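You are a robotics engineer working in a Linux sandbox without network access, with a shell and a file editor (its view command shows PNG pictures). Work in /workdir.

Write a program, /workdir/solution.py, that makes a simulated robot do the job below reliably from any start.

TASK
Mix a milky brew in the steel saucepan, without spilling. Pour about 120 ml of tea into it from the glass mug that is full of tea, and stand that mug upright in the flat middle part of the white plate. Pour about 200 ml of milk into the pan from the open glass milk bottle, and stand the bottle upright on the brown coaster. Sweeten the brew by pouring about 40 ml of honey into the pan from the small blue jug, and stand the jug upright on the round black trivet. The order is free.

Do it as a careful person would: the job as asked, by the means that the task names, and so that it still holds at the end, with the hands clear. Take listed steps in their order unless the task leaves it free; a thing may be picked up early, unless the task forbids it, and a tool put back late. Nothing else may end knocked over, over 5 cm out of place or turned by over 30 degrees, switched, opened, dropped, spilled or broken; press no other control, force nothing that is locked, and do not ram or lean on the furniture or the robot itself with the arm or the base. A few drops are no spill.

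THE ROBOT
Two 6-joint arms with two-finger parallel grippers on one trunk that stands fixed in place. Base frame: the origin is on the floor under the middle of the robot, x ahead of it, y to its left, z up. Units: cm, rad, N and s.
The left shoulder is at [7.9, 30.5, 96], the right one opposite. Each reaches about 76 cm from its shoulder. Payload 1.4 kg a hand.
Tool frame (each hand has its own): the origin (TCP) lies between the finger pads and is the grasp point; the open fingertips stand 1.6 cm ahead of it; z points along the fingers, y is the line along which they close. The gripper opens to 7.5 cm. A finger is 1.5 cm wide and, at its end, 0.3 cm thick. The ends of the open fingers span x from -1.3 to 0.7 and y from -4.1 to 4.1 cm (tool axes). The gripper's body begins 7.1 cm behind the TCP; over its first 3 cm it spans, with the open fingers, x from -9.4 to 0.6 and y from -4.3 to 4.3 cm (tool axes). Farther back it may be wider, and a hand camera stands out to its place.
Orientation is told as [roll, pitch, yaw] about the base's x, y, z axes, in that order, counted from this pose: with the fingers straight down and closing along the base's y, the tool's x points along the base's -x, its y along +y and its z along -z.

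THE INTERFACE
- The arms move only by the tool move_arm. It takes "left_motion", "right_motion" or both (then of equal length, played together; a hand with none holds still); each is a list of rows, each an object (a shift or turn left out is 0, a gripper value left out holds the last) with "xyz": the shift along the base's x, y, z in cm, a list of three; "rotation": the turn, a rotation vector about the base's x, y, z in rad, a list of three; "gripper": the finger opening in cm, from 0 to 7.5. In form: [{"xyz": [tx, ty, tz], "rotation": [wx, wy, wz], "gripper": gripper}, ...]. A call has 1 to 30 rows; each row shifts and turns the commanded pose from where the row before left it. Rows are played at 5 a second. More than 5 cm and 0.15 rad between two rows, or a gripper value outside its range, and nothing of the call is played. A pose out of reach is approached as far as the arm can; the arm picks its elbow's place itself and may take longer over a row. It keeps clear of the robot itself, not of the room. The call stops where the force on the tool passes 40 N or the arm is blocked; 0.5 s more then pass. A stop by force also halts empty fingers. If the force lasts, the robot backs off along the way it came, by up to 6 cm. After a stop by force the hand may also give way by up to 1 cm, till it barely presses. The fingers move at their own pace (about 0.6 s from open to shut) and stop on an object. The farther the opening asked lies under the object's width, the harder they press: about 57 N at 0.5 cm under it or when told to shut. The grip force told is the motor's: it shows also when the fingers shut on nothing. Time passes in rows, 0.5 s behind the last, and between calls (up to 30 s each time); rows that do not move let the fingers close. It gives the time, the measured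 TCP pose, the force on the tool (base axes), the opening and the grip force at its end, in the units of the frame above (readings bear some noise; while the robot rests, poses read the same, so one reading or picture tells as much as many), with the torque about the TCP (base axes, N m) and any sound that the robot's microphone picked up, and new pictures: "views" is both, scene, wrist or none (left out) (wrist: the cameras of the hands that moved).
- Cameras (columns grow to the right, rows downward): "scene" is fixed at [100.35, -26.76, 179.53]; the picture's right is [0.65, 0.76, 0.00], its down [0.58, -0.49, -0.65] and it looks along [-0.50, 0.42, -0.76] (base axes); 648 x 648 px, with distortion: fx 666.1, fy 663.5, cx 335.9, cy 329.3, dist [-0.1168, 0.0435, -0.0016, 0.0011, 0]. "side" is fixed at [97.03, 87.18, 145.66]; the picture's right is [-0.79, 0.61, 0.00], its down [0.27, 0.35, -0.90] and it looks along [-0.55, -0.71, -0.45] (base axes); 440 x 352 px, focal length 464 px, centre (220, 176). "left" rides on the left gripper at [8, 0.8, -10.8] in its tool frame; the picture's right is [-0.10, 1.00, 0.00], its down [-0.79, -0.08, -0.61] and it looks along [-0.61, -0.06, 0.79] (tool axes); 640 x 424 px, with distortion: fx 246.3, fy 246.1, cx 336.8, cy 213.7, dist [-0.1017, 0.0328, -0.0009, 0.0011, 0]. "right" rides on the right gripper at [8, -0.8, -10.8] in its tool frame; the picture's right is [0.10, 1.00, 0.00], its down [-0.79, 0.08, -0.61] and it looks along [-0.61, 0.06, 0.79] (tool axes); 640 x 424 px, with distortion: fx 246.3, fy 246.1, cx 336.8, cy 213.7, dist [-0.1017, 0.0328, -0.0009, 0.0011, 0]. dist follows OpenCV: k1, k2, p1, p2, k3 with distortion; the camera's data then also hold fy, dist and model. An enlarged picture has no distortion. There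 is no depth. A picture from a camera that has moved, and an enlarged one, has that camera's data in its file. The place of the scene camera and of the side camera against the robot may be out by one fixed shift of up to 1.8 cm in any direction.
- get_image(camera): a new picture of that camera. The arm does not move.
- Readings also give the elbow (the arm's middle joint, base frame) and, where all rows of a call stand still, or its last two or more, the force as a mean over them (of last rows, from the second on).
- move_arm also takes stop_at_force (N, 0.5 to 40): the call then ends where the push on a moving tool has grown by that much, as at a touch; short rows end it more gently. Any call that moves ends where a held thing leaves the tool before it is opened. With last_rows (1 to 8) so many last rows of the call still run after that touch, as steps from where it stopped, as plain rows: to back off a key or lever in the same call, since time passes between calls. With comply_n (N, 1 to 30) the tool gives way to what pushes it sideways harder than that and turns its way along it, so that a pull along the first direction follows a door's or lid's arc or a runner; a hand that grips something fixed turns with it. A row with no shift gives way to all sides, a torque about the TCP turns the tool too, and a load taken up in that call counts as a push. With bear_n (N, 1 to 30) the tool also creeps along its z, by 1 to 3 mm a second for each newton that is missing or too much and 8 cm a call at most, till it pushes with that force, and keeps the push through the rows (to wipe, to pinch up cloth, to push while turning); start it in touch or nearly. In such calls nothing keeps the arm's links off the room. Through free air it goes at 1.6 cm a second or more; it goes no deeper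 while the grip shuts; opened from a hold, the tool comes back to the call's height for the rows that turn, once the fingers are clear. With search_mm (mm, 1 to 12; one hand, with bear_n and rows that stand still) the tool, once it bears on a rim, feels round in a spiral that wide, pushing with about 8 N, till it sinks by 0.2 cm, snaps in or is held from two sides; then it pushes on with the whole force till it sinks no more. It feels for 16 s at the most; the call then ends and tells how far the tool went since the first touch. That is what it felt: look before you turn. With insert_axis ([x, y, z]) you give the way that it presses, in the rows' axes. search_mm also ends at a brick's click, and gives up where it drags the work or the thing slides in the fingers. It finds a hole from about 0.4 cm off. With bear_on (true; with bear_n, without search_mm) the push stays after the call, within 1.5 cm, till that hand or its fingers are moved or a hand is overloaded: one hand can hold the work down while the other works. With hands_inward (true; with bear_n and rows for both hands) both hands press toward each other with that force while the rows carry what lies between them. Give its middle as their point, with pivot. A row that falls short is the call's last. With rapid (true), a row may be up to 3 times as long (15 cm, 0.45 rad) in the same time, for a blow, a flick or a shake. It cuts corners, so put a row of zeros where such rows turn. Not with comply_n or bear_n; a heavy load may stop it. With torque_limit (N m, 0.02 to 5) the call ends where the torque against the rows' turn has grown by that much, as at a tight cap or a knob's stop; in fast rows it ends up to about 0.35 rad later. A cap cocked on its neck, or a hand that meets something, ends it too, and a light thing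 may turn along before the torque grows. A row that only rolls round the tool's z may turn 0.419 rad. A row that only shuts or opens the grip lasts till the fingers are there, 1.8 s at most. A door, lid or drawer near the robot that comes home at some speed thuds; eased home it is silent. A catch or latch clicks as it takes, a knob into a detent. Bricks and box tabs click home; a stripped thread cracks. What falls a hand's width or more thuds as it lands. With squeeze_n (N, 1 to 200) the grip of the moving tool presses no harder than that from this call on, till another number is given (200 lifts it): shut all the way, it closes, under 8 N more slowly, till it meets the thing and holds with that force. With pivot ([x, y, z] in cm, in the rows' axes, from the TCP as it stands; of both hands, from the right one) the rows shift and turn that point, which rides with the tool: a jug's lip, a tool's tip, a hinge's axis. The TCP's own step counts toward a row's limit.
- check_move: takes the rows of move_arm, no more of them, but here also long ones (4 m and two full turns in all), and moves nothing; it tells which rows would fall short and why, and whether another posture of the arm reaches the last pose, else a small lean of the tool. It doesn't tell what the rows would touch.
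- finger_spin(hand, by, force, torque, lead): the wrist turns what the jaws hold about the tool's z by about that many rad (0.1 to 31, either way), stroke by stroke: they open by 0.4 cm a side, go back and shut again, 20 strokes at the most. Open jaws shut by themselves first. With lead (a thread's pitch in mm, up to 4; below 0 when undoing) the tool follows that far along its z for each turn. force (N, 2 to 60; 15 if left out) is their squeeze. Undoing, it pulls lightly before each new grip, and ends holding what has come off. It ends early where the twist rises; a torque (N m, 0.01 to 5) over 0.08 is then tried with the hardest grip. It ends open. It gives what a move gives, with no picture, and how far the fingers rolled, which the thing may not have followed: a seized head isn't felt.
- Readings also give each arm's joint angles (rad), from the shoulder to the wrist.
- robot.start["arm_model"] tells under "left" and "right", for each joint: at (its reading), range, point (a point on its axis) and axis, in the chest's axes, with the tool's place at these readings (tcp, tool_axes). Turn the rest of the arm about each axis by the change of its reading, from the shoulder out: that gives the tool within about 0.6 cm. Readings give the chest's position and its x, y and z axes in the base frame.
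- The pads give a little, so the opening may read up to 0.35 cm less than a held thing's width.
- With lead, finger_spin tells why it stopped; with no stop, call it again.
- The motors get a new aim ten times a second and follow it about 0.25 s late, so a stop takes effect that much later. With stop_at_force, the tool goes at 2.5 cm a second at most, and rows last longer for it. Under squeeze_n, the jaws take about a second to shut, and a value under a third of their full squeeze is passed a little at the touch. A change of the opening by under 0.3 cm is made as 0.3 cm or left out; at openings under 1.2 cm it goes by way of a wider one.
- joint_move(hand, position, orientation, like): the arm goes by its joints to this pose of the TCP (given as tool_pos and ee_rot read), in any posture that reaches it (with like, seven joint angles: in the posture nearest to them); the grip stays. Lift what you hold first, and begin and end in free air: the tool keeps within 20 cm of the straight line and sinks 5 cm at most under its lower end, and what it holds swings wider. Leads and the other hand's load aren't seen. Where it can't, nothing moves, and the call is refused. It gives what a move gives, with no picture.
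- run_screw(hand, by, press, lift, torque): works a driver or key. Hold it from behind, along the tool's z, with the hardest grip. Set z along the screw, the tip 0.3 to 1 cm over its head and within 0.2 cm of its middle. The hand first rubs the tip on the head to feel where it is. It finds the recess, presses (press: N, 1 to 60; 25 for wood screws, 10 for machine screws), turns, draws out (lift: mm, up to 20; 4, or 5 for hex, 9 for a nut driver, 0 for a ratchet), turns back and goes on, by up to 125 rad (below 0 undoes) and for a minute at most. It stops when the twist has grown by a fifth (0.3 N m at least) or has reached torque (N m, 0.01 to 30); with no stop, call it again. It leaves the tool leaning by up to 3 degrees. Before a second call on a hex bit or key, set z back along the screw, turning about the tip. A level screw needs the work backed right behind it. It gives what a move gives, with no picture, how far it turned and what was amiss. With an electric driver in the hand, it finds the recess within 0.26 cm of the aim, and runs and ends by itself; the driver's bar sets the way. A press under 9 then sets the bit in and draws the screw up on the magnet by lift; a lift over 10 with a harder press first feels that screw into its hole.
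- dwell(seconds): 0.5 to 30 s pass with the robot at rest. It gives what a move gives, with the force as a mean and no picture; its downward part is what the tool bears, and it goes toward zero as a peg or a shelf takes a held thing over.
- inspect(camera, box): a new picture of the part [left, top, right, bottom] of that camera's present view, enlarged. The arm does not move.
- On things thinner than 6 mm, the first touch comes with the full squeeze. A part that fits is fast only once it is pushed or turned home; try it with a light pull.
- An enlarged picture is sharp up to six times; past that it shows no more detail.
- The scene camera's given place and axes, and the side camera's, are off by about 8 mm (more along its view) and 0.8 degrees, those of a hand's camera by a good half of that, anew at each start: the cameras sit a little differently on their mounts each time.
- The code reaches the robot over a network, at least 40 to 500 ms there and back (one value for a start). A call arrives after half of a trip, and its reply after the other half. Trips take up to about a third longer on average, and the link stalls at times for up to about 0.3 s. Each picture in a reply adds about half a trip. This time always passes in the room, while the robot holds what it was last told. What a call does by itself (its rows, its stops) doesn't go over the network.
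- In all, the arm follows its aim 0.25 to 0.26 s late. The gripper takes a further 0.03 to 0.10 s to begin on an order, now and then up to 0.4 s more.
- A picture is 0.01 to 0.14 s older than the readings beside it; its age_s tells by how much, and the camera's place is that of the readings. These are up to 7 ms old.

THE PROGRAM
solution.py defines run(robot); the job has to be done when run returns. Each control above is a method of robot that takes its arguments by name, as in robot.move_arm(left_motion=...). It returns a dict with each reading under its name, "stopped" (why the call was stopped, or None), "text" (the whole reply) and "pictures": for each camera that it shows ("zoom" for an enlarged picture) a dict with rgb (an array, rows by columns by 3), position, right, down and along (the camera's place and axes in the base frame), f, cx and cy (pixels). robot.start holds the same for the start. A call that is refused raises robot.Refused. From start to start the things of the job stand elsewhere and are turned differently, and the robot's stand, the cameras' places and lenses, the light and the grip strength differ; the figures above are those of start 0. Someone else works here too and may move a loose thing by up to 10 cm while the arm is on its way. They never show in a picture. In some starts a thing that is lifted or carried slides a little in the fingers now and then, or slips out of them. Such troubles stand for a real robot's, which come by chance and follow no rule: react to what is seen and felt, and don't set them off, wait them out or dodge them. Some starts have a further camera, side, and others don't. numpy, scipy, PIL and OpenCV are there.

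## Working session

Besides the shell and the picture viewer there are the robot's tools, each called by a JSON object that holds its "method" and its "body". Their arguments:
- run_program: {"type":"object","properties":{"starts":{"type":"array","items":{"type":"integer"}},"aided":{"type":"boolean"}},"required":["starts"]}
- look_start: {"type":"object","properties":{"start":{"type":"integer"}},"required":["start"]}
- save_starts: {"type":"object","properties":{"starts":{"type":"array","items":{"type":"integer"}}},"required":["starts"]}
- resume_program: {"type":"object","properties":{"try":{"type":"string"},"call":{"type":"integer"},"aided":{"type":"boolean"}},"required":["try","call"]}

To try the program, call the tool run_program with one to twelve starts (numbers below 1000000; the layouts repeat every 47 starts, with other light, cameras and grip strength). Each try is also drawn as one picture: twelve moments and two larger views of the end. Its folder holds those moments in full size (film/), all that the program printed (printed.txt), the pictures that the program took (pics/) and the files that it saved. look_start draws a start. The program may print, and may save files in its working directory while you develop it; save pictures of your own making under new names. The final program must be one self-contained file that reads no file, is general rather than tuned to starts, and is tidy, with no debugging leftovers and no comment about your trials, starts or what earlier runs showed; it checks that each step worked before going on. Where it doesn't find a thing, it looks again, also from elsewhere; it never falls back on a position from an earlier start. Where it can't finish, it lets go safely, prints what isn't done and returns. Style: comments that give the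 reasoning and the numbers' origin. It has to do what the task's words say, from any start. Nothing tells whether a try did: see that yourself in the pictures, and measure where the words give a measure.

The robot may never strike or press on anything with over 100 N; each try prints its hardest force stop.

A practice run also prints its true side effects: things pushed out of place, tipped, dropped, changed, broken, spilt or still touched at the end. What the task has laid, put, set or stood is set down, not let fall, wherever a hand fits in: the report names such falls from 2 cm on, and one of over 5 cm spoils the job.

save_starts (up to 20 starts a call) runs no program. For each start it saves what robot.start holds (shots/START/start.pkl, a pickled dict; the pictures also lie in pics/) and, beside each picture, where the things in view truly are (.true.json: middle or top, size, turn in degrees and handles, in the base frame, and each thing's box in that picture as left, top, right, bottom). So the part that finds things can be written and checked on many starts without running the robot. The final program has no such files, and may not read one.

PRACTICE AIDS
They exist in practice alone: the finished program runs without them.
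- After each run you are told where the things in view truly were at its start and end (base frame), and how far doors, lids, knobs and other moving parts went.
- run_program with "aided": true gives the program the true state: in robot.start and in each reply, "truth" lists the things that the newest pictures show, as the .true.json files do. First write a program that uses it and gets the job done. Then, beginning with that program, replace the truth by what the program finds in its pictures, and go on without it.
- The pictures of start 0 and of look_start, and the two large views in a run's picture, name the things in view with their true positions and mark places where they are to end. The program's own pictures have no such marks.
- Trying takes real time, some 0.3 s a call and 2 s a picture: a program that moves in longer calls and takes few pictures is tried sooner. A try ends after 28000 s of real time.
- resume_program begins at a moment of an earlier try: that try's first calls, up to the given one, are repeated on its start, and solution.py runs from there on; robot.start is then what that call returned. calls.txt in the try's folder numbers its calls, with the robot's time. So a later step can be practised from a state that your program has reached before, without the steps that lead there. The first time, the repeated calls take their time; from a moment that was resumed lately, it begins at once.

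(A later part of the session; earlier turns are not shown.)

{"method": "run_program", "body": {"starts": [0,1,4,8,10,53], "aided": true}}

```text
start 0: the program ran to its end; ended at 2337 s after 1410 calls; force stops 0; side effects: milk jug tipped; spilled 104 ml or g; saucepan was pushed out of place; tea glass was dropped, not set down; something was spilt; picture: runs/026_start0/film.png
truly, at the start (base frame, cm): glass mug middle [51.1, 5.9, 96.1], turned -135.0 degrees; steel saucepan middle [57.0, 16.0, 96.2], turned -90.0 degrees; white plate top [44.9, -16.2, 90.8], turned -97.0 degrees; glass milk bottle middle [61.6, 47.4, 99.4], turned 92.0 degrees; coaster top [46.0, 52.7, 90.6], turned -179.0 degrees; milk jug middle [40.3, 22.8, 95.0], turned 63.0 degrees; trivet top [70.0, 2.0, 91.8], turned -90.0 degrees; teaspoon middle [45.0, -40.0, 90.7], turned 0.0 degrees; white plate middle [44.9, -16.2, 91.0], turned -97.0 degrees; coaster middle [46.0, 52.7, 90.3], turned -179.0 degrees; tea cupboard drawer middle [59.2, -37.5, 77.9], slid to 0.0 (shut 0.0, open 47.5); top drawer unit drawer middle [59.1, 25.0, 77.9], slid to 0.0 (shut 0.0, open 47.5); tea strainer middle [66.5, -25.0, 92.4], turned 82.0 degrees; second drawer unit drawer middle [59.1, 25.0, 63.5], slid to 0.0 (shut 0.0, open 47.5); ginger slice middle [69.8, -49.2, 91.7], turned -90.0 degrees; ginger slice middle [68.2, -53.7, 91.7], turned -43.0 degrees
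truly, at the end (base frame, cm): glass mug middle [65.4, 20.6, 96.6], turned -169.0 degrees; steel saucepan middle [65.4, 16.0, 96.2], turned -98.0 degrees; white plate top [44.9, -16.2, 90.8], turned -97.0 degrees; glass milk bottle middle [46.2, 55.6, 100.0], turned 177.0 degrees; coaster top [46.0, 52.7, 90.6], turned -179.0 degrees; milk jug middle [44.0, 31.6, 92.9], turned 39.0 degrees; trivet top [70.0, 2.0, 91.8], turned -90.0 degrees; coaster middle [46.0, 52.7, 90.3], turned -179.0 degrees; teaspoon middle [45.0, -40.0, 90.7], turned 0.0 degrees
truly, parts that move: tea cupboard drawer slides from 0 (shut) to 475 (open) mm: 0 at the start, 0 to 0 on the way, 0 at the end; top drawer unit drawer slides from 0 (shut) to 475 (open) mm: 0 at the start, 0 to 0 on the way, 0 at the end; second drawer unit drawer slides from 0 (shut) to 475 (open) mm: 0 at the start, 0 to 0 on the way, 0 at the end; cooktop plus key slides from 0 (shut) to 2 (open) mm: -0 at the start, -0 to -0 on the way, -0 at the end; cooktop minus key slides from 0 (shut) to 2 (open) mm: -0 at the start, -0 to -0 on the way, -0 at the end; cooktop power key slides from 0 (shut) to 2 (open) mm: -0 at the start, -0 to -0 on the way, -0 at the end
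Trouble: the left arm finds no clear way
Trouble: the left arm finds no clear way
Trouble: not where it was: pan
Trouble: the fingers shut to 0.0 cm on the jug
Trouble: the fingers shut to 0.0 cm on the jug
Trouble: not where it was: mug
Trouble: the left arm finds no clear way
Trouble: the left arm finds no clear way
Trouble: the fingers shut to 0.0 cm on the jug
Trouble: the fingers shut to 0.45 cm on the jug
Trouble: the fingers shut to 0.53 cm on the jug
Trouble: the left arm finds no clear way
Trouble: the left arm finds no clear way
Trouble: the left arm finds no clear way
Trouble: the fingers shut to 5.1 cm on the jug
Trouble: the left arm finds no clear way
Trouble: the left arm finds no clear way
Trouble: the left arm finds no clear way
Trouble: the left arm finds no clear way
Trouble: the fingers shut to 0.0 cm on the jug
Trouble: the fingers shut to 0.0 cm on the mug
mug 251 -> 118 bias 0.0; Trouble: the left arm was stopped: stopped in row 8 (left hand): the held thing left the tool; the commanded pose is now the measured one
bottle 328 -> 119 bias 15.6; Not done: jug
Not done: mug
Not done: bottle
t 2336 calls 1410

start 1: the program ran to its end; ended at 1303 s after 857 calls; force stops 0; side effects: saucepan was pushed out of place; picture: runs/026_start1/film.png
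truly, at the start (base frame, cm): glass mug middle [51.1, -14.1, 96.1], turned -135.0 degrees; steel saucepan middle [57.0, -4.0, 96.2], turned -90.0 degrees; white plate top [46.7, -38.1, 90.8], turned -100.0 degrees; glass milk bottle middle [51.9, 38.1, 99.4], turned -1.0 degrees; coaster top [40.3, 28.5, 90.6], turned -175.0 degrees; milk jug middle [38.4, -11.1, 95.0], turned -98.0 degrees; trivet top [77.1, -11.6, 91.8], turned 87.0 degrees; coaster middle [40.3, 28.5, 90.3], turned -175.0 degrees; white plate middle [46.7, -38.1, 91.0], turned -100.0 degrees; teaspoon middle [45.0, -60.0, 90.7], turned 0.0 degrees; tea strainer middle [66.5, -45.0, 92.4], turned 82.0 degrees; top drawer unit drawer middle [59.1, 5.0, 77.9], slid to 0.0 (shut 0.0, open 47.5); tea cupboard drawer middle [59.2, -57.5, 77.9], slid to 0.0 (shut 0.0, open 47.5); cooktop plus key middle [67.8, 47.6, 95.8], slid to -0.0 (shut 0.0, open 0.2); cooktop minus key middle [67.8, 52.7, 95.8], slid to -0.0 (shut 0.0, open 0.2)
truly, at the end (base frame, cm): glass mug middle [45.9, -38.3, 96.9], turned -167.0 degrees; steel saucepan middle [61.1, 5.5, 96.2], turned -74.0 degrees; glass milk bottle middle [51.2, 38.3, 99.4], turned 1.0 degrees; coaster top [40.3, 28.5, 90.6], turned -175.0 degrees; milk jug middle [78.1, -12.7, 96.8], turned 28.0 degrees; trivet top [77.1, -11.6, 91.8], turned 87.0 degrees; coaster middle [40.3, 28.5, 90.3], turned -175.0 degrees; white plate middle [46.7, -38.1, 91.0], turned -100.0 degrees; teaspoon middle [45.0, -60.0, 90.7], turned 0.0 degrees
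truly, parts that move: top drawer unit drawer slides from 0 (shut) to 475 (open) mm: 0 at the start, 0 to 0 on the way, 0 at the end; tea cupboard drawer slides from 0 (shut) to 475 (open) mm: 0 at the start, 0 to 0 on the way, 0 at the end; cooktop plus key slides from 0 (shut) to 2 (open) mm: -0 at the start, -0 to -0 on the way, -0 at the end; cooktop minus key slides from 0 (shut) to 2 (open) mm: -0 at the start, -0 to -0 on the way, -0 at the end; second drawer unit drawer slides from 0 (shut) to 475 (open) mm: 0 at the start, 0 to 0 on the way, 0 at the end; cooktop power key slides from 0 (shut) to 2 (open) mm: -0 at the start, -0 to -0 on the way, -0 at the end
jug top 88.3; Trouble: not where it was: pan
Trouble: not where it was: pan
mug 189 -> 117 bias -0.3; Trouble: not where it was: pan
Trouble: not where it was: pan
Trouble: not where it was: pan
Trouble: not where it was: pan
Trouble: not where it was: pan
Trouble: not where it was: pan
Trouble: not where it was: pan
Trouble: not where it was: pan
Trouble: not where it was: pan
Trouble: not where it was: pan
Trouble: not where it was: pan
Trouble: not where it was: pan
Trouble: not where it was: pan
Trouble: not where it was: pan
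Trouble: not where it was: pan
Trouble: not where it was: pan
Not done: bottle
t 1302 calls 857

start 4: the program ran to its end; ended at 5284 s after 4844 calls; force stops 0; side effects: tea glass tipped; milk jug tipped; spilled 217 ml or g; saucepan was pushed out of place; something was spilt; picture: runs/026_start4/film.png
truly, at the start (base frame, cm): glass mug middle [56.1, 10.9, 96.1], turned -135.0 degrees; steel saucepan middle [62.0, 21.0, 96.2], turned -90.0 degrees; white plate top [54.0, -12.3, 90.8], turned -3.0 degrees; glass milk bottle middle [60.0, 58.2, 99.4], turned 71.0 degrees; coaster top [45.4, 49.4, 90.6], turned -102.0 degrees; milk jug middle [44.3, 31.1, 95.0], turned 115.0 degrees; trivet top [75.0, 7.0, 91.8], turned -90.0 degrees; teaspoon middle [50.0, -35.0, 90.7], turned 0.0 degrees; coaster middle [45.4, 49.4, 90.3], turned -102.0 degrees; white plate middle [54.0, -12.3, 91.0], turned -3.0 degrees; top drawer unit drawer middle [64.1, 30.0, 77.9], slid to 0.0 (shut 0.0, open 47.5); tea cupboard drawer middle [64.2, -32.5, 77.9], slid to 0.0 (shut 0.0, open 47.5); second drawer unit drawer middle [64.1, 30.0, 63.5], slid to 0.0 (shut 0.0, open 47.5); tea strainer middle [71.5, -20.0, 92.4], turned 82.0 degrees
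truly, at the end (base frame, cm): glass mug middle [47.8, 15.0, 93.0], turned -130.0 degrees; steel saucepan middle [72.5, 14.5, 96.2], turned -87.0 degrees; white plate top [54.0, -12.3, 90.8], turned -3.0 degrees; glass milk bottle middle [60.0, 58.2, 99.4], turned 71.0 degrees; coaster top [45.4, 49.4, 90.6], turned -102.0 degrees; milk jug middle [58.0, 40.3, 93.0], turned 27.0 degrees; trivet top [75.0, 7.0, 91.8], turned -90.0 degrees; coaster middle [45.4, 49.4, 90.3], turned -102.0 degrees; teaspoon middle [50.0, -35.0, 90.7], turned 0.0 degrees
truly, parts that move: top drawer unit drawer slides from 0 (shut) to 475 (open) mm: 0 at the start, 0 to 0 on the way, 0 at the end; tea cupboard drawer slides from 0 (shut) to 475 (open) mm: 0 at the start, 0 to 0 on the way, 0 at the end; second drawer unit drawer slides from 0 (shut) to 475 (open) mm: 0 at the start, 0 to 0 on the way, 0 at the end; cooktop plus key slides from 0 (shut) to 2 (open) mm: -0 at the start, -0 to -0 on the way, -0 at the end
Trouble: the left arm finds no clear way
Trouble: the left arm finds no clear way
Trouble: the left arm finds no clear way
Trouble: the left arm finds no clear way
Trouble: the left arm finds no clear way
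jug top 88.0; Trouble: the left arm finds no clear way
Trouble: the jug came down 8.1 cm off the height of its place
Trouble: the jug came down 9.5 cm off the height of its place
Trouble: the jug came down 9.1 cm off the height of its place
Trouble: the jug came down 9.4 cm off the height of its place
Trouble: the jug came down 9.4 cm off the height of its place
Trouble: the jug came down 8.4 cm off the height of its place
Trouble: the jug came down 8.5 cm off the height of its place
Trouble: the left hand has lost sight of the mug
Trouble: the fingers shut to 0.0 cm on the mug
Trouble: the fingers shut to 0.0 cm on the mug
Trouble: the fingers shut to 0.0 cm on the mug
Trouble: the fingers shut to 0.0 cm on the mug
Trouble: the left hand has lost sight of the mug
Trouble: the fingers shut to 0.0 cm on the mug
Trouble: the fingers shut to 0.0 cm on the mug
Trouble: the fingers shut to 0.0 cm on the mug
Trouble: the fingers shut to 0.0 cm on the mug
Trouble: the fingers shut to 0.0 cm on the mug
Trouble: the fingers shut to 0.0 cm on the mug
Trouble: the fingers shut to 0.0 cm on the mug
Trouble: the left hand has lost sight of the mug
Trouble: the fingers shut to 0.0 cm on the mug
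Trouble: the fingers shut to 0.0 cm on the mug
Trouble: the fingers shut to 0.0 cm on the mug
Trouble: the fingers shut to 0.0 cm on the mug
Trouble: the fingers shut to 0.0 cm on the mug
Trouble: the fingers shut to 0.0 cm on the mug
Trouble: the fingers shut to 0.0 cm on the mug
Trouble: the fingers shut to 0.0 cm on the mug
Trouble: the fingers shut to 0.0 cm on the mug
Trouble: the left hand has lost sight of the mug
Trouble: the fingers shut to 0.0 cm on the mug
Trouble: the fingers shut to 0.0 cm on the mug
Trouble: the left hand has lost sight of the mug
Not done: jug
Not done: mug
Not done: bottle
t 5284 calls 4844

start 8: the program ran to its end; ended at 1158 s after 657 calls; force stops 0; side effects: saucepan was pushed out of place; picture: runs/026_start8/film.png
truly, at the start (base frame, cm): glass mug middle [51.1, -24.1, 96.1], turned -135.0 degrees; steel saucepan middle [57.0, -14.0, 96.2], turned -90.0 degrees; white plate top [49.0, -41.0, 90.8], turned -90.0 degrees; glass milk bottle middle [40.3, 14.3, 99.4], turned 174.0 degrees; coaster top [46.1, 27.3, 90.6], turned -68.0 degrees; milk jug middle [38.9, -9.5, 95.0], turned 70.0 degrees; trivet top [70.0, -28.0, 91.8], turned -90.0 degrees; coaster middle [46.1, 27.3, 90.3], turned -68.0 degrees; white plate middle [49.0, -41.0, 91.0], turned -90.0 degrees; cooktop plus key middle [67.8, 37.6, 95.8], slid to -0.0 (shut 0.0, open 0.2); trivet middle [70.0, -28.0, 90.9], turned -90.0 degrees; top drawer unit drawer middle [59.1, -5.0, 77.9], slid to 0.0 (shut 0.0, open 47.5); cooktop minus key middle [67.8, 42.7, 95.8], slid to -0.0 (shut 0.0, open 0.2); pan cupboard drawer middle [59.2, 57.5, 77.9], slid to 0.0 (shut 0.0, open 47.5); tea strainer middle [66.5, -55.0, 92.4], turned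 82.0 degrees; teaspoon middle [45.0, -70.0, 90.7], turned 0.0 degrees
truly, at the end (base frame, cm): glass mug middle [51.1, -24.1, 96.1], turned -135.0 degrees; steel saucepan middle [63.4, -13.2, 96.2], turned -114.0 degrees; white plate top [49.0, -41.0, 90.8], turned -90.0 degrees; glass milk bottle middle [40.3, 14.3, 99.4], turned 174.0 degrees; coaster top [46.1, 27.3, 90.6], turned -68.0 degrees; milk jug middle [41.0, -10.4, 95.0], turned 77.0 degrees; trivet top [70.0, -28.0, 91.8], turned -90.0 degrees; white plate middle [49.0, -41.0, 91.0], turned -90.0 degrees; coaster middle [46.1, 27.3, 90.3], turned -68.0 degrees; teaspoon middle [45.0, -70.0, 90.7], turned 0.0 degrees
truly, parts that move: cooktop plus key slides from 0 (shut) to 2 (open) mm: -0 at the start, -0 to -0 on the way, -0 at the end; top drawer unit drawer slides from 0 (shut) to 475 (open) mm: 0 at the start, 0 to 0 on the way, 0 at the end; cooktop minus key slides from 0 (shut) to 2 (open) mm: -0 at the start, -0 to -0 on the way, -0 at the end; pan cupboard drawer slides from 0 (shut) to 475 (open) mm: 0 at the start, 0 to 0 on the way, 0 at the end; second drawer unit drawer slides from 0 (shut) to 475 (open) mm: 0 at the start, 0 to 0 on the way, 0 at the end
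Trouble: the right arm was stopped: stopped in row 8 (right hand): the held thing left the tool; the commanded pose is now the measured one
Trouble: the right arm finds no clear way
Trouble: not where it was: pan
Trouble: not where it was: pan
Trouble: held like this, the jug can't be tilted over the pan
Trouble: held like this, the jug can't be tilted over the pan
Trouble: held like this, the jug can't be tilted over the pan
Trouble: held like this, the jug can't be tilted over the pan
Trouble: held like this, the jug can't be tilted over the pan
Trouble: held like this, the jug can't be tilted over the pan
Trouble: held like this, the jug can't be tilted over the pan
Trouble: held like this, the jug can't be tilted over the pan
Trouble: held like this, the jug can't be tilted over the pan
Trouble: held like this, the jug can't be tilted over the pan
Trouble: held like this, the jug can't be tilted over the pan
Trouble: held like this, the jug can't be tilted over the pan
Trouble: the fingers shut to 7.0 cm on the jug
Trouble: the fingers shut to 6.87 cm on the jug
Trouble: held like this, the jug can't be tilted over the pan
Trouble: held like this, the jug can't be tilted over the pan
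Trouble: held like this, the jug can't be tilted over the pan
Not done: jug
Not done: mug
Not done: bottle
t 1158 calls 657

start 10: the program ran to its end; ended at 714 s after 466 calls; force stops 0; side effects: none; picture: runs/026_start10/film.png
truly, at the start (base frame, cm): glass mug middle [51.1, -4.1, 96.1], turned -135.0 degrees; steel saucepan middle [57.0, 6.0, 96.2], turned -90.0 degrees; white plate top [48.7, -27.6, 90.8], turned 174.0 degrees; glass milk bottle middle [48.4, 45.2, 99.4], turned -175.0 degrees; coaster top [40.7, 32.0, 90.6], turned -107.0 degrees; milk jug middle [39.3, 14.8, 95.0], turned 115.0 degrees; trivet top [70.0, -8.0, 91.8], turned -90.0 degrees; coaster middle [40.7, 32.0, 90.3], turned -107.0 degrees; white plate middle [48.7, -27.6, 91.0], turned 174.0 degrees; teaspoon middle [45.0, -50.0, 90.7], turned 0.0 degrees; top drawer unit drawer middle [59.1, 15.0, 77.9], slid to 0.0 (shut 0.0, open 47.5); tea cupboard drawer middle [59.2, -47.5, 77.9], slid to 0.0 (shut 0.0, open 47.5); tea strainer middle [66.5, -35.0, 92.4], turned 82.0 degrees; second drawer unit drawer middle [59.1, 15.0, 63.5], slid to 0.0 (shut 0.0, open 47.5)
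truly, at the end (base frame, cm): glass mug middle [51.1, -4.1, 96.1], turned -135.0 degrees; steel saucepan middle [57.0, 6.0, 96.2], turned -90.0 degrees; white plate top [48.7, -27.6, 90.8], turned 174.0 degrees; glass milk bottle middle [48.4, 45.2, 99.4], turned -175.0 degrees; coaster top [40.7, 32.0, 90.6], turned -107.0 degrees; milk jug middle [40.3, 14.3, 95.0], turned 11.0 degrees; trivet top [70.0, -8.0, 91.8], turned -90.0 degrees; coaster middle [40.7, 32.0, 90.3], turned -107.0 degrees; teaspoon middle [45.0, -50.0, 90.7], turned 0.0 degrees; white plate middle [48.7, -27.6, 91.0], turned 174.0 degrees
truly, parts that move: top drawer unit drawer slides from 0 (shut) to 475 (open) mm: 0 at the start, 0 to 0 on the way, 0 at the end; tea cupboard drawer slides from 0 (shut) to 475 (open) mm: 0 at the start, 0 to 0 on the way, 0 at the end; second drawer unit drawer slides from 0 (shut) to 475 (open) mm: 0 at the start, 0 to 0 on the way, 0 at the end
Trouble: the left arm finds no clear way
Trouble: the left arm finds no clear way
Trouble: the left arm finds no clear way
Trouble: the left arm finds no clear way
Trouble: the left arm finds no clear way
Trouble: the left arm finds no clear way
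Trouble: the left arm finds no clear way
Trouble: the left arm finds no clear way
Trouble: the left arm finds no clear way
Trouble: the left arm finds no clear way
Trouble: the left arm finds no clear way
Trouble: the left arm finds no clear way
Trouble: the left arm finds no clear way
Trouble: the left arm finds no clear way
Trouble: the left arm finds no clear way
Trouble: the left arm finds no clear way
Trouble: the left arm finds no clear way
Trouble: the left arm finds no clear way
Not done: jug
Not done: mug
Not done: bottle
t 714 calls 466

start 53: the program ran to its end; ended at 4089 s after 2561 calls; force stops 0; side effects: saucepan was pushed out of place; milk jug was dropped, not set down; picture: runs/026_start53/film.png
truly, at the start (base frame, cm): glass mug middle [51.1, 5.9, 96.1], turned -135.0 degrees; steel saucepan middle [57.0, 16.0, 96.2], turned -90.0 degrees; white plate top [49.0, -11.0, 90.8], turned -90.0 degrees; glass milk bottle middle [56.1, 52.9, 99.4], turned -27.0 degrees; coaster top [43.2, 49.0, 90.6], turned 108.0 degrees; milk jug middle [39.8, 20.4, 95.0], turned 105.0 degrees; trivet top [70.0, 2.0, 91.8], turned -90.0 degrees; coaster middle [43.2, 49.0, 90.3], turned 108.0 degrees; teaspoon middle [45.0, -40.0, 90.7], turned 0.0 degrees; white plate middle [49.0, -11.0, 91.0], turned -90.0 degrees; tea cupboard drawer middle [59.2, -37.5, 77.9], slid to 0.0 (shut 0.0, open 47.5); top drawer unit drawer middle [59.1, 25.0, 77.9], slid to 0.0 (shut 0.0, open 47.5); tea strainer middle [66.5, -25.0, 92.4], turned 82.0 degrees; second drawer unit drawer middle [59.1, 25.0, 63.5], slid to 0.0 (shut 0.0, open 47.5); ginger slice middle [69.8, -49.2, 91.7], turned -90.0 degrees; ginger slice middle [68.2, -53.7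, 91.7], turned -43.0 degrees
truly, at the end (base frame, cm): glass mug middle [51.1, 5.9, 96.1], turned -135.0 degrees; steel saucepan middle [66.1, 18.8, 96.2], turned -83.0 degrees; white plate top [49.0, -11.0, 90.8], turned -90.0 degrees; glass milk bottle middle [56.1, 52.9, 99.4], turned -27.0 degrees; coaster top [43.2, 49.0, 90.6], turned 108.0 degrees; milk jug middle [57.8, 18.6, 95.0], turned -15.0 degrees; trivet top [70.0, 2.0, 91.8], turned -90.0 degrees; trivet middle [70.0, 2.0, 90.9], turned -90.0 degrees; dried flower middle [87.7, 32.3, 90.6], turned -90.0 degrees; honey dipper middle [92.7, 10.2, 90.8], turned -132.0 degrees; gold jar lid middle [82.0, -9.5, 99.2], turned -102.0 degrees; honey jar middle [82.0, -9.5, 94.8], turned -102.0 degrees; white plate middle [49.0, -11.0, 91.0], turned -90.0 degrees; dried flower middle [94.6, 32.8, 90.6], turned -90.0 degrees; teaspoon middle [45.0, -40.0, 90.7], turned 0.0 degrees; coaster middle [43.2, 49.0, 90.3], turned 108.0 degrees
truly, parts that move: tea cupboard drawer slides from 0 (shut) to 475 (open) mm: 0 at the start, 0 to 0 on the way, 0 at the end; top drawer unit drawer slides from 0 (shut) to 475 (open) mm: 0 at the start, 0 to 0 on the way, 0 at the end; second drawer unit drawer slides from 0 (shut) to 475 (open) mm: 0 at the start, 0 to 0 on the way, 0 at the end
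Trouble: the left arm finds no clear way
Trouble: the left arm finds no clear way
Trouble: not where it was: pan
Trouble: the fingers shut to 0.0 cm on the jug
Trouble: the fingers shut to 0.0 cm on the jug
Trouble: the fingers shut to 0.0 cm on the jug
Trouble: the fingers shut to 0.0 cm on the jug
Trouble: the fingers shut to 0.0 cm on the jug
Trouble: the fingers shut to 0.0 cm on the jug
Trouble: the fingers shut to 0.0 cm on the jug
Trouble: the fingers shut to 0.0 cm on the jug
Trouble: the fingers shut to 0.0 cm on the jug
Trouble: the fingers shut to 0.0 cm on the jug
Trouble: the fingers shut to 0.0 cm on the jug
Trouble: the fingers shut to 0.0 cm on the jug
Trouble: the fingers shut to 0.0 cm on the jug
Trouble: the fingers shut to 0.0 cm on the jug
Trouble: the fingers shut to 0.0 cm on the jug
Trouble: the fingers shut to 0.0 cm on the jug
Trouble: the fingers shut to 0.0 cm on the jug
Trouble: the fingers shut to 0.0 cm on the jug
Trouble: the fingers shut to 0.0 cm on the jug
Trouble: the fingers shut to 0.0 cm on the jug
Trouble: the fingers shut to 0.0 cm on the jug
Trouble: the fingers shut to 0.0 cm on the jug
Trouble: the fingers shut to 0.0 cm on the jug
Trouble: the fingers shut to 0.0 cm on the jug
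Trouble: the fingers shut to 0.0 cm on the jug
Trouble: the fingers shut to 0.0 cm on the jug
Trouble: the fingers shut to 0.0 cm on the jug
Trouble: the fingers shut to 0.0 cm on the jug
Trouble: the fingers shut to 0.0 cm on the jug
Trouble: the fingers shut to 0.0 cm on the jug
Trouble: the fingers shut to 0.0 cm on the jug
Trouble: the fingers shut to 0.0 cm on the jug
Trouble: the fingers shut to 0.0 cm on the jug
Trouble: the fingers shut to 0.0 cm on the jug
Trouble: the fingers shut to 0.0 cm on the jug
Trouble: the fingers shut to 0.0 cm on the jug
Trouble: the fingers shut to 0.0 cm on the jug
Trouble: the fingers shut to 0.0 cm on the jug
Trouble: the fingers shut to 0.0 cm on the jug
Trouble: the fingers shut to 0.0 cm on the jug
Trouble: the fingers shut to 0.0 cm on the jug
Trouble: the fingers shut to 0.0 cm on the jug
Trouble: the fingers shut to 0.0 cm on the jug
Not done: jug
Not done: mug
Not done: bottle
t 4088 calls 2561
```

```bash
cd /workdir/runs; for s in 0 1 4 8 10 53; do stat -c '%n %y' 026_start$s/out.txt; done; for s in 0 4 6; do stat -c '%n %y' 025_start$s/out.txt; done;  stat -c '%n %y' 024_start2/out.txt; grep -v "^hold\|^home" 026_start0/out.txt | cut -c1-150 | sed -n '20,75p'
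```

```text
026_start0/out.txt 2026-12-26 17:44:40.044228981 +0000
026_start1/out.txt 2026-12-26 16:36:56.928057606 +0000
026_start4/out.txt 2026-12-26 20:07:27.624590347 +0000
026_start8/out.txt 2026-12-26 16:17:18.088007884 +0000
026_start10/out.txt 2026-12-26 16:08:09.943984764 +0000
026_start53/out.txt 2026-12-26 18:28:02.328338741 +0000
025_start0/out.txt 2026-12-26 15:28:12.735883654 +0000
025_start4/out.txt 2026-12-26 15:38:27.739909594 +0000
025_start6/out.txt 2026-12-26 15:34:56.759900695 +0000
024_start2/out.txt 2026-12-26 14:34:19.455747280 +0000
map pan [0.18 0.3  0.  ] 0
map jug [0.06 0.45 0.  ] -1
map bottle [-0.1   0.68  0.  ] -89
map coaster [-0.13  0.49  0.  ] 179
map mug [0.38 0.38 0.  ] -1
errand jug 1.17 left 8.9 True [39.53 21.6  90.  ]
   #38 t=68.2 left n=18 [ 30.01  26.5  113.18] F [-1.6  1.6 -5.3] w 7.5 0.1 
travel room 2.8 1
   #39 t=71.2 left n=11 [ 35.02  15.84 100.6 ] F [-3.5  3.9 -1.4] w 7.5 0.1 
aim [-1.07  0.32  0.16] [4.83 1.69] 0.32641712230035275 0.98
   #42 t=74.1 left n=5 [ 35.66  17.13 100.89] F [-4.1  0.9 -2.7] w 7.5 0.0 
   #44 t=76.8 left n=7 [ 37.36  19.39 100.14] F [-2.1  0.7  0.2] w 7.5 0.1 
   #45 t=78.4 left n=4 [37.6  19.42 99.89] F [-3.1 -0.1 -1. ] w 7.5 0.0 
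   #47 t=81.0 left n=6 [39.2  21.48 98.87] F [-3.8  0.3 -2.2] w 7.5 0.2 
   #48 t=82.6 left n=4 [39.54 21.39 98.85] F [-3.  -0.4 -1.8] w 7.5 0.0 
   #50 t=84.7 left n=4 [39.65 21.29 98.86] F [-1.2 -0.6  1.1] w 7.5 0.1 
   #51 t=86.3 left n=4 [39.56 21.27 98.61] F [3.1 0.3 1.9] w 7.5 0.0 
   #52 t=87.9 left n=4 [39.27 21.3  98.62] F [-2.3  0.8 -0.6] w 7.5 0.1 
   #53 t=89.7 left n=4 [39.41 21.21 98.6 ] F [ 0.  -0.2  0.3] w 6.02 56.8 
shut jug 6.02
   #55 t=92.0 left n=5 [39.44 21.3  98.69] F [-1.3  0.2 -3.9] w 6.02 56.9 
   #56 t=94.8 left n=10 [ 39.55  21.37 102.08] F [ 0.8  0.  -5.6] w 6.02 56.7 
pour jug 1.72
travel room -1.1 3
Trouble: the left arm finds no clear way
   #59 t=98.3 left n=7 [ 39.31  21.35 103.36] F [-4.6  0.5 -7.4] w 6.02 57.0 
pour jug 1.72
travel room -2.6 1
Trouble: the left arm finds no clear way
   #61 t=100.5 left n=5 [ 39.33  21.44 103.4 ] F [-2.  -0.3 -4.5] w 6.02 56.7  left hand out of reach, approached as far as the arm can: row 3 (row 3:
pour jug 1.72
travel room -1.6 1
   #63 t=105.8 left n=18 [ 58.09  25.62 109.33] F [ 8.4 -1.4  1.5] w 5.99 54.4 
doubt pan scene 0.3 [0.23 1.05 0.  ] 0.76
Trouble: not where it was: pan
   #70 t=117.9 left n=18 [ 48.38  26.52 102.86] F [ 0.1 -0.9 -3.2] w 5.99 54.1 
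put jug [39.53 21.6  90.  ] 1.99
travel room -18.0 1
   #72 t=120.9 left n=15 [ 46.63  23.34 103.08] F [ 7.4 -0.5  0.2] w 5.99 53.8  left hand out of reach, approached as far as the arm can: row 8 (row 8
   #74 t=123.3 left n=4 [ 46.22  22.69 103.19] F [-0.2  0.7 -4.3] w 5.99 54.2 
   #75 t=124.9 left n=4 [ 46.16  22.69 103.32] F [ 5.9  0.  -0.3] w 5.99 54.6 
   #76 t=126.5 left n=4 [ 46.04  22.69 103.33] F [ 6.4 -0.2  0.1] w 5.99 54.8 
   #77 t=128.1 left n=4 [ 45.84  22.73 103.55] F [-2.7  0.8 -5.2] w 5.99 54.4 
load scene [-0.15  0.33  0.01] [-1.99 -2.34] [-2.7  -1.69] 0.85
   #80 t=130.9 left n=4 [ 46.23  22.85 103.77] F [-5.7 -0.5 -6.7] w 5.99 54.5 
   #81 t=133.3 left n=8 [46.42 22.9  99.94] F [11.6 -2.9  1.5] w 5.99 54.8 
   #82 t=134.9 left n=4 [ 46.24  22.34 100.02] F [ 5.1 -0.8 -1.4] w 5.99 54.6 
   #83 t=136.5 left n=4 [ 45.7   22.46 100.15] F [ 2.1  0.4 -3.6] w 5.99 54.8 
   #84 t=138.1 left n=4 [ 45.41  22.53 100.18] F [-2.6  0.5 -6. ] w 5.99 54.3 
   #85 t=139.7 left n=4 [ 45.42  22.51 100.21] F [-2.5  0.5 -6.3] w 5.99 54.4 
   #86 t=142.5 left n=10 [45.26 22.53 98.78] F [ 3.4 -0.8  1.5] w 5.99 54.9 
down [6.16 1.52 0.07] [-1.64 -1.99] -0.5
   #87 t=148.0 left n=23 [50.55 24.42 98.97] F [-8.8  0.2 -6.1] w 5.99 54.5 
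   #88 t=149.8 left n=4 [51.57 24.28 99.15] F [-0.8 -1.5 -1.3] w 7.48 0.1 
   #89 t=152.8 left n=11 [ 45.66  22.94 101.31] F [4.9 0.4 1.4] w 7.48 0.4 
travel room 3.0 1
```

```bash
cd /workdir/runs; grep -v "^home" 026_start1/out.txt | cut -c1-130 | awk '/^top jug/{f=1} f' | head -24; echo ....; grep -v "^home\|^hold\|^   #" 026_start1/out.txt | cut -c1-150 | awk '/^errand bottle/{f=1} f' | head -24; echo; grep -B8 -A6 "left the tool" 026_start8/out.txt | cut -c1-140 | head -16
```

```text
top jug 88.3 read 89.5
jug top 88.3
   #144 t=226.5 right n=6 [ 56.77   8.03 110.68] F [-8.5 -6.1 -7.4] w 5.96 52.5 
   #146 t=232.0 right n=10 [ 51.53   4.43 109.96] F [ 4.3  3.4 -0.3] w 5.96 52.6 
   #147 t=233.5 right n=4 [ 51.22   3.99 110.1 ] F [-3.8 -2.7 -6.8] w 5.96 52.0 
hold jug [-0.14  0.12  0.18] [ 0.44 -0.28  3.75] [1.02 0.77] 5.96
put jug [39.73 -9.81 90.  ] 2.17
travel room 0.1 1
   #149 t=238.2 right n=17 [ 38.46  -6.85 103.47] F [ 3.1  2.4 -1.2] w 5.96 52.3 
doubt pan scene 0.66 [-1.42  1.05  0.  ] 0.96
Trouble: not where it was: pan
   #156 t=246.7 right n=5 [ 38.62  -6.64 103.85] F [-4.5 -4.2 -6.4] w 5.96 52.0  right hand out of reach, approached as far as the
hold jug [-0.14 -0.03  0.15] [ 0.25 -0.22  3.66] [1.03 0.91] 5.96
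put jug [39.73 -9.81 90.  ] 2.17
travel room 2.2 1
   #158 t=249.0 right n=5 [ 38.05  -6.68 101.53] F [5.8 4.3 0.9] w 5.96 52.3 
   #160 t=251.0 right n=4 [ 37.88  -6.74 101.75] F [ 2.6  0.3 -1. ] w 5.96 52.6 
   #161 t=252.5 right n=4 [ 37.9   -6.74 101.73] F [ 0.1  0.2 -0.9] w 5.96 52.8 
   #162 t=254.0 right n=4 [ 37.9   -6.74 101.73] F [ 1.  -0.6 -0.6] w 5.96 52.3 
   #163 t=255.6 right n=4 [ 37.85  -6.76 101.6 ] F [-8.4 -5.6 -8.2] w 5.96 52.8 
hold jug [-0.1  -0.08  0.04] [ 0.46 -0.12  3.82] [1.02 0.98] 5.96
load scene [-0.59  2.18  0.  ] [2.63 2.27] [0.6  0.28] 0.91
   #166 t=258.4 right n=6 [ 38.47  -8.53 101.53] F [4.7 4.3 1.1] w 5.96 52.4 
   #167 t=260.8 right n=8 [38.4  -8.68 99.12] F [3.  2.5 2.5] w 5.96 51.7 
....
errand bottle 1.25 left 10.8 True None
travel room 3.0 1
doubt pan scene 0.71 [ 0.77 -0.12  0.  ] 1.0
aim [-0.26 -1.65 -0.24] [-0.04 -1.86] -1.5780545881440429 0.68
shut bottle 6.48
pour bottle 1.24
travel room 3.0 3
doubt pan scene 0.69 [ 0.76 -0.02  0.  ] 1.0
doubt pan scene 0.66 [ 0.82 -0.14  0.  ] 0.88
Trouble: not where it was: pan
pour bottle 1.24
travel room 3.0 1
doubt pan scene 0.63 [ 0.81 -0.13  0.  ] 0.86
Trouble: not where it was: pan
pour bottle 1.24
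travel room 3.0 1
doubt pan scene 0.62 [ 0.76 -0.14  0.  ] 0.86
Trouble: not where it was: pan
put bottle [53.48 40.   90.  ] 2.1
travel room 2.4 3
doubt pan scene 0.7 [ 0.77 -0.11  0.  ] 0.91
Trouble: not where it was: pan
put bottle [53.48 40.   90.  ] 2.1
travel room 2.9 3

home [-0.08 -0.21  0.09] [-0.41  0.08] 0.76
   #53 t=88.7 right n=6 [ 38.37 -11.27  98.83] F [3.3 1.5 1.6] w 7.5 0.0 
home [-0.09 -0.17  0.04] [-0.24 -0.05] 0.84
   #55 t=90.8 right n=4 [ 38.26 -11.48  98.81] F [ 4.   2.  -0.3] w 7.5 0.0 
   #56 t=92.7 right n=4 [ 38.25 -11.49  98.86] F [2.  0.8 0. ] w 5.97 54.7 
shut jug 5.97
hold jug [-0.03  0.01 -0.05] [ 0.27 -0.2  -0.38] [0.97 0.95] 5.97
   #58 t=94.8 right n=4 [ 38.27 -11.38  98.89] F [-3.4 -0.9 -5.6] w 5.97 55.4 
   #59 t=97.4 right n=8 [ 38.38 -11.38 103.64] F [1.  0.6 0.8] w 0.0 40.2 stopped in row 8 (right hand): the held thing left the tool; the c
Trouble: the right arm was stopped: stopped in row 8 (right hand): the held thing left the tool; the commanded pose is now the measured one
   #60 t=99.6 right n=4 [ 38.38 -11.37 103.63] F [0.8 0.7 2. ] w 7.5 0.0 
   #61 t=101.4 right n=9 [ 37.91 -11.71 105.76] F [-3.6 -2.2 -3.1] w 7.5 0.1  right hand out of reach, approached as far as the arm can: row
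travel room -1.9 1
   #62 t=104.5 right n=11 [ 30.28 -25.16 110.51] F [3.2 0.9 4.8] w 7.5 0.0 
   #63 t=108.9 right n=18 [ 11.67 -48.56  96.53] F [0.1 0.8 0.2] w 7.5 0.0 
   #65 t=114.0 left n=18 [ 29.53  27.27 114.26] F [-0.5 -0.1 -1.8] w 7.5 0.1 
```

```bash
cd /workdir/runs; for r in 025_start{0,4,6,8,10} 026_start1; do echo -n "$r: "; grep "^load\|^aim\|^pour\|^put" $r/out.txt | head -24 | sed -E 's/^(load|aim) (scene |side )?\[([^]]*)\].*/\1[\3]/; s/^(pour|put) ([a-z]+).*/\1-\2/' | tr -s ' ' | tr '\n' ' '; echo; done
```

```text
025_start0: aim[-1.02 0.32 0.22] pour-jug load[-0.36 0.61 0.16] put-jug load[ 0.13 -0.01 0. ] aim[0.71 0.26 0.17] put-jug load[ 0.68 -0.51 0.15] aim[0.06 0.1 0.32] pour-mug load[-0.37 0.41 0. ] put-mug load[ 0.99 -0.91 0. ] 
025_start4: aim[-0.32 -0.13 1.09] pour-mug load[0.06 0.2 0. ] put-mug load[-0.06 -0.51 0. ] aim[-1.24 -0.57 1.22] put-jug put-jug load[-0.01 0.41 0. ] aim[ 1.01 -0.63 -0.65] pour-jug load[0.05 1.22 0.21] put-jug load[ 0.06 -0.48 0. ] aim[0.11 0.64 0.5 ] put-jug load[0.27 0.98 0. ] aim[0.46 0.85 0.75] pour-bottle load[-0.32 4.08 0.02] put-bottle load[1.04 2.71 0.01] load[-0.94 -4.83 0.01] aim[-3.39 0.61 -0.28] 
025_start6: aim[ 0.02 -0.58 0.51] put-jug load[-0.58 0.05 0. ] aim[-1.08 -0.91 -0.44] pour-jug load[-0.23 -0.45 0.19] put-jug load[0.15 0.6 0. ] aim[ 0.03 -1.21 0.01] put-jug load[ 0.85 -0.78 0.12] aim[-1.02 -0.02 0.41] pour-mug load[ 0.05 -0.61 0. ] put-mug put-mug load[ 0.53 -0.13 0. ] aim[2.05 0.63 0.8 ] pour-bottle load[-0.41 -0.89 0. ] put-bottle put-bottle load[-0.27 -2.45 0. ] load[-1.34 3.58 0. ] 
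025_start8: aim[-0.15 0.18 0.33] pour-jug load[-0.56 0.64 0.18] put-jug load[ 0.25 -0.57 0. ] aim[0.08 0.05 0.48] put-jug load[0.05 0.03 0. ] aim[0.23 0.14 0.33] pour-mug load[0.35 0.21 0. ] put-mug load[ 0.78 -0.18 0. ] aim[ 1.56 -0.64 -0.46] pour-bottle load[ 1.24 -1.05 0. ] load[0.93 3.51 0. ] put-bottle load[ 0.62 -4.47 0. ] load[ 0.52 -2.72 0. ] 
025_start10: aim[0.3 1.1 0.28] put-jug load[ 0.46 -0.27 0. ] aim[ 0.25 -0.01 0.5 ] pour-jug load[-0.06 0.05 0.13] put-jug load[-2.39 0.29 0. ] load[-1.98 1.56 0. ] aim[-0.23 0.53 0.16] put-jug load[-0.43 0.77 0. ] aim[ 0.53 0.49 -0.2 ] pour-mug load[0.87 0.98 0. ] put-mug load[-0.01 0.58 0. ] aim[-1.59 2.05 0.29] pour-bottle load[ 0.3 -0.52 0.03] put-bottle load[-0.03 0.26 0.06] aim[2.02 0.29 0.35] put-bottle 
026_start1: aim[-1.47 1.31 0.74] put-jug load[-0.36 -0.24 0. ] aim[-1.69 0.18 -0.17] pour-jug load[ 0.18 -2.87 1.51] put-jug put-jug load[-0.59 2.18 0. ] aim[ 0.13 -0.32 1.93] put-jug load[ 1. -0.12 0.16] aim[ 0.66 -0.29 0.21] pour-mug pour-mug load[0.61 2.9 0. ] put-mug put-mug load[-0.72 -0.42 0. ] load[ 0.78 -1.05 0. ] aim[1.55 1.54 0.97] put-mug load[ 0.89 -0.12 0. ] aim[-0.26 -1.65 -0.24] 
```

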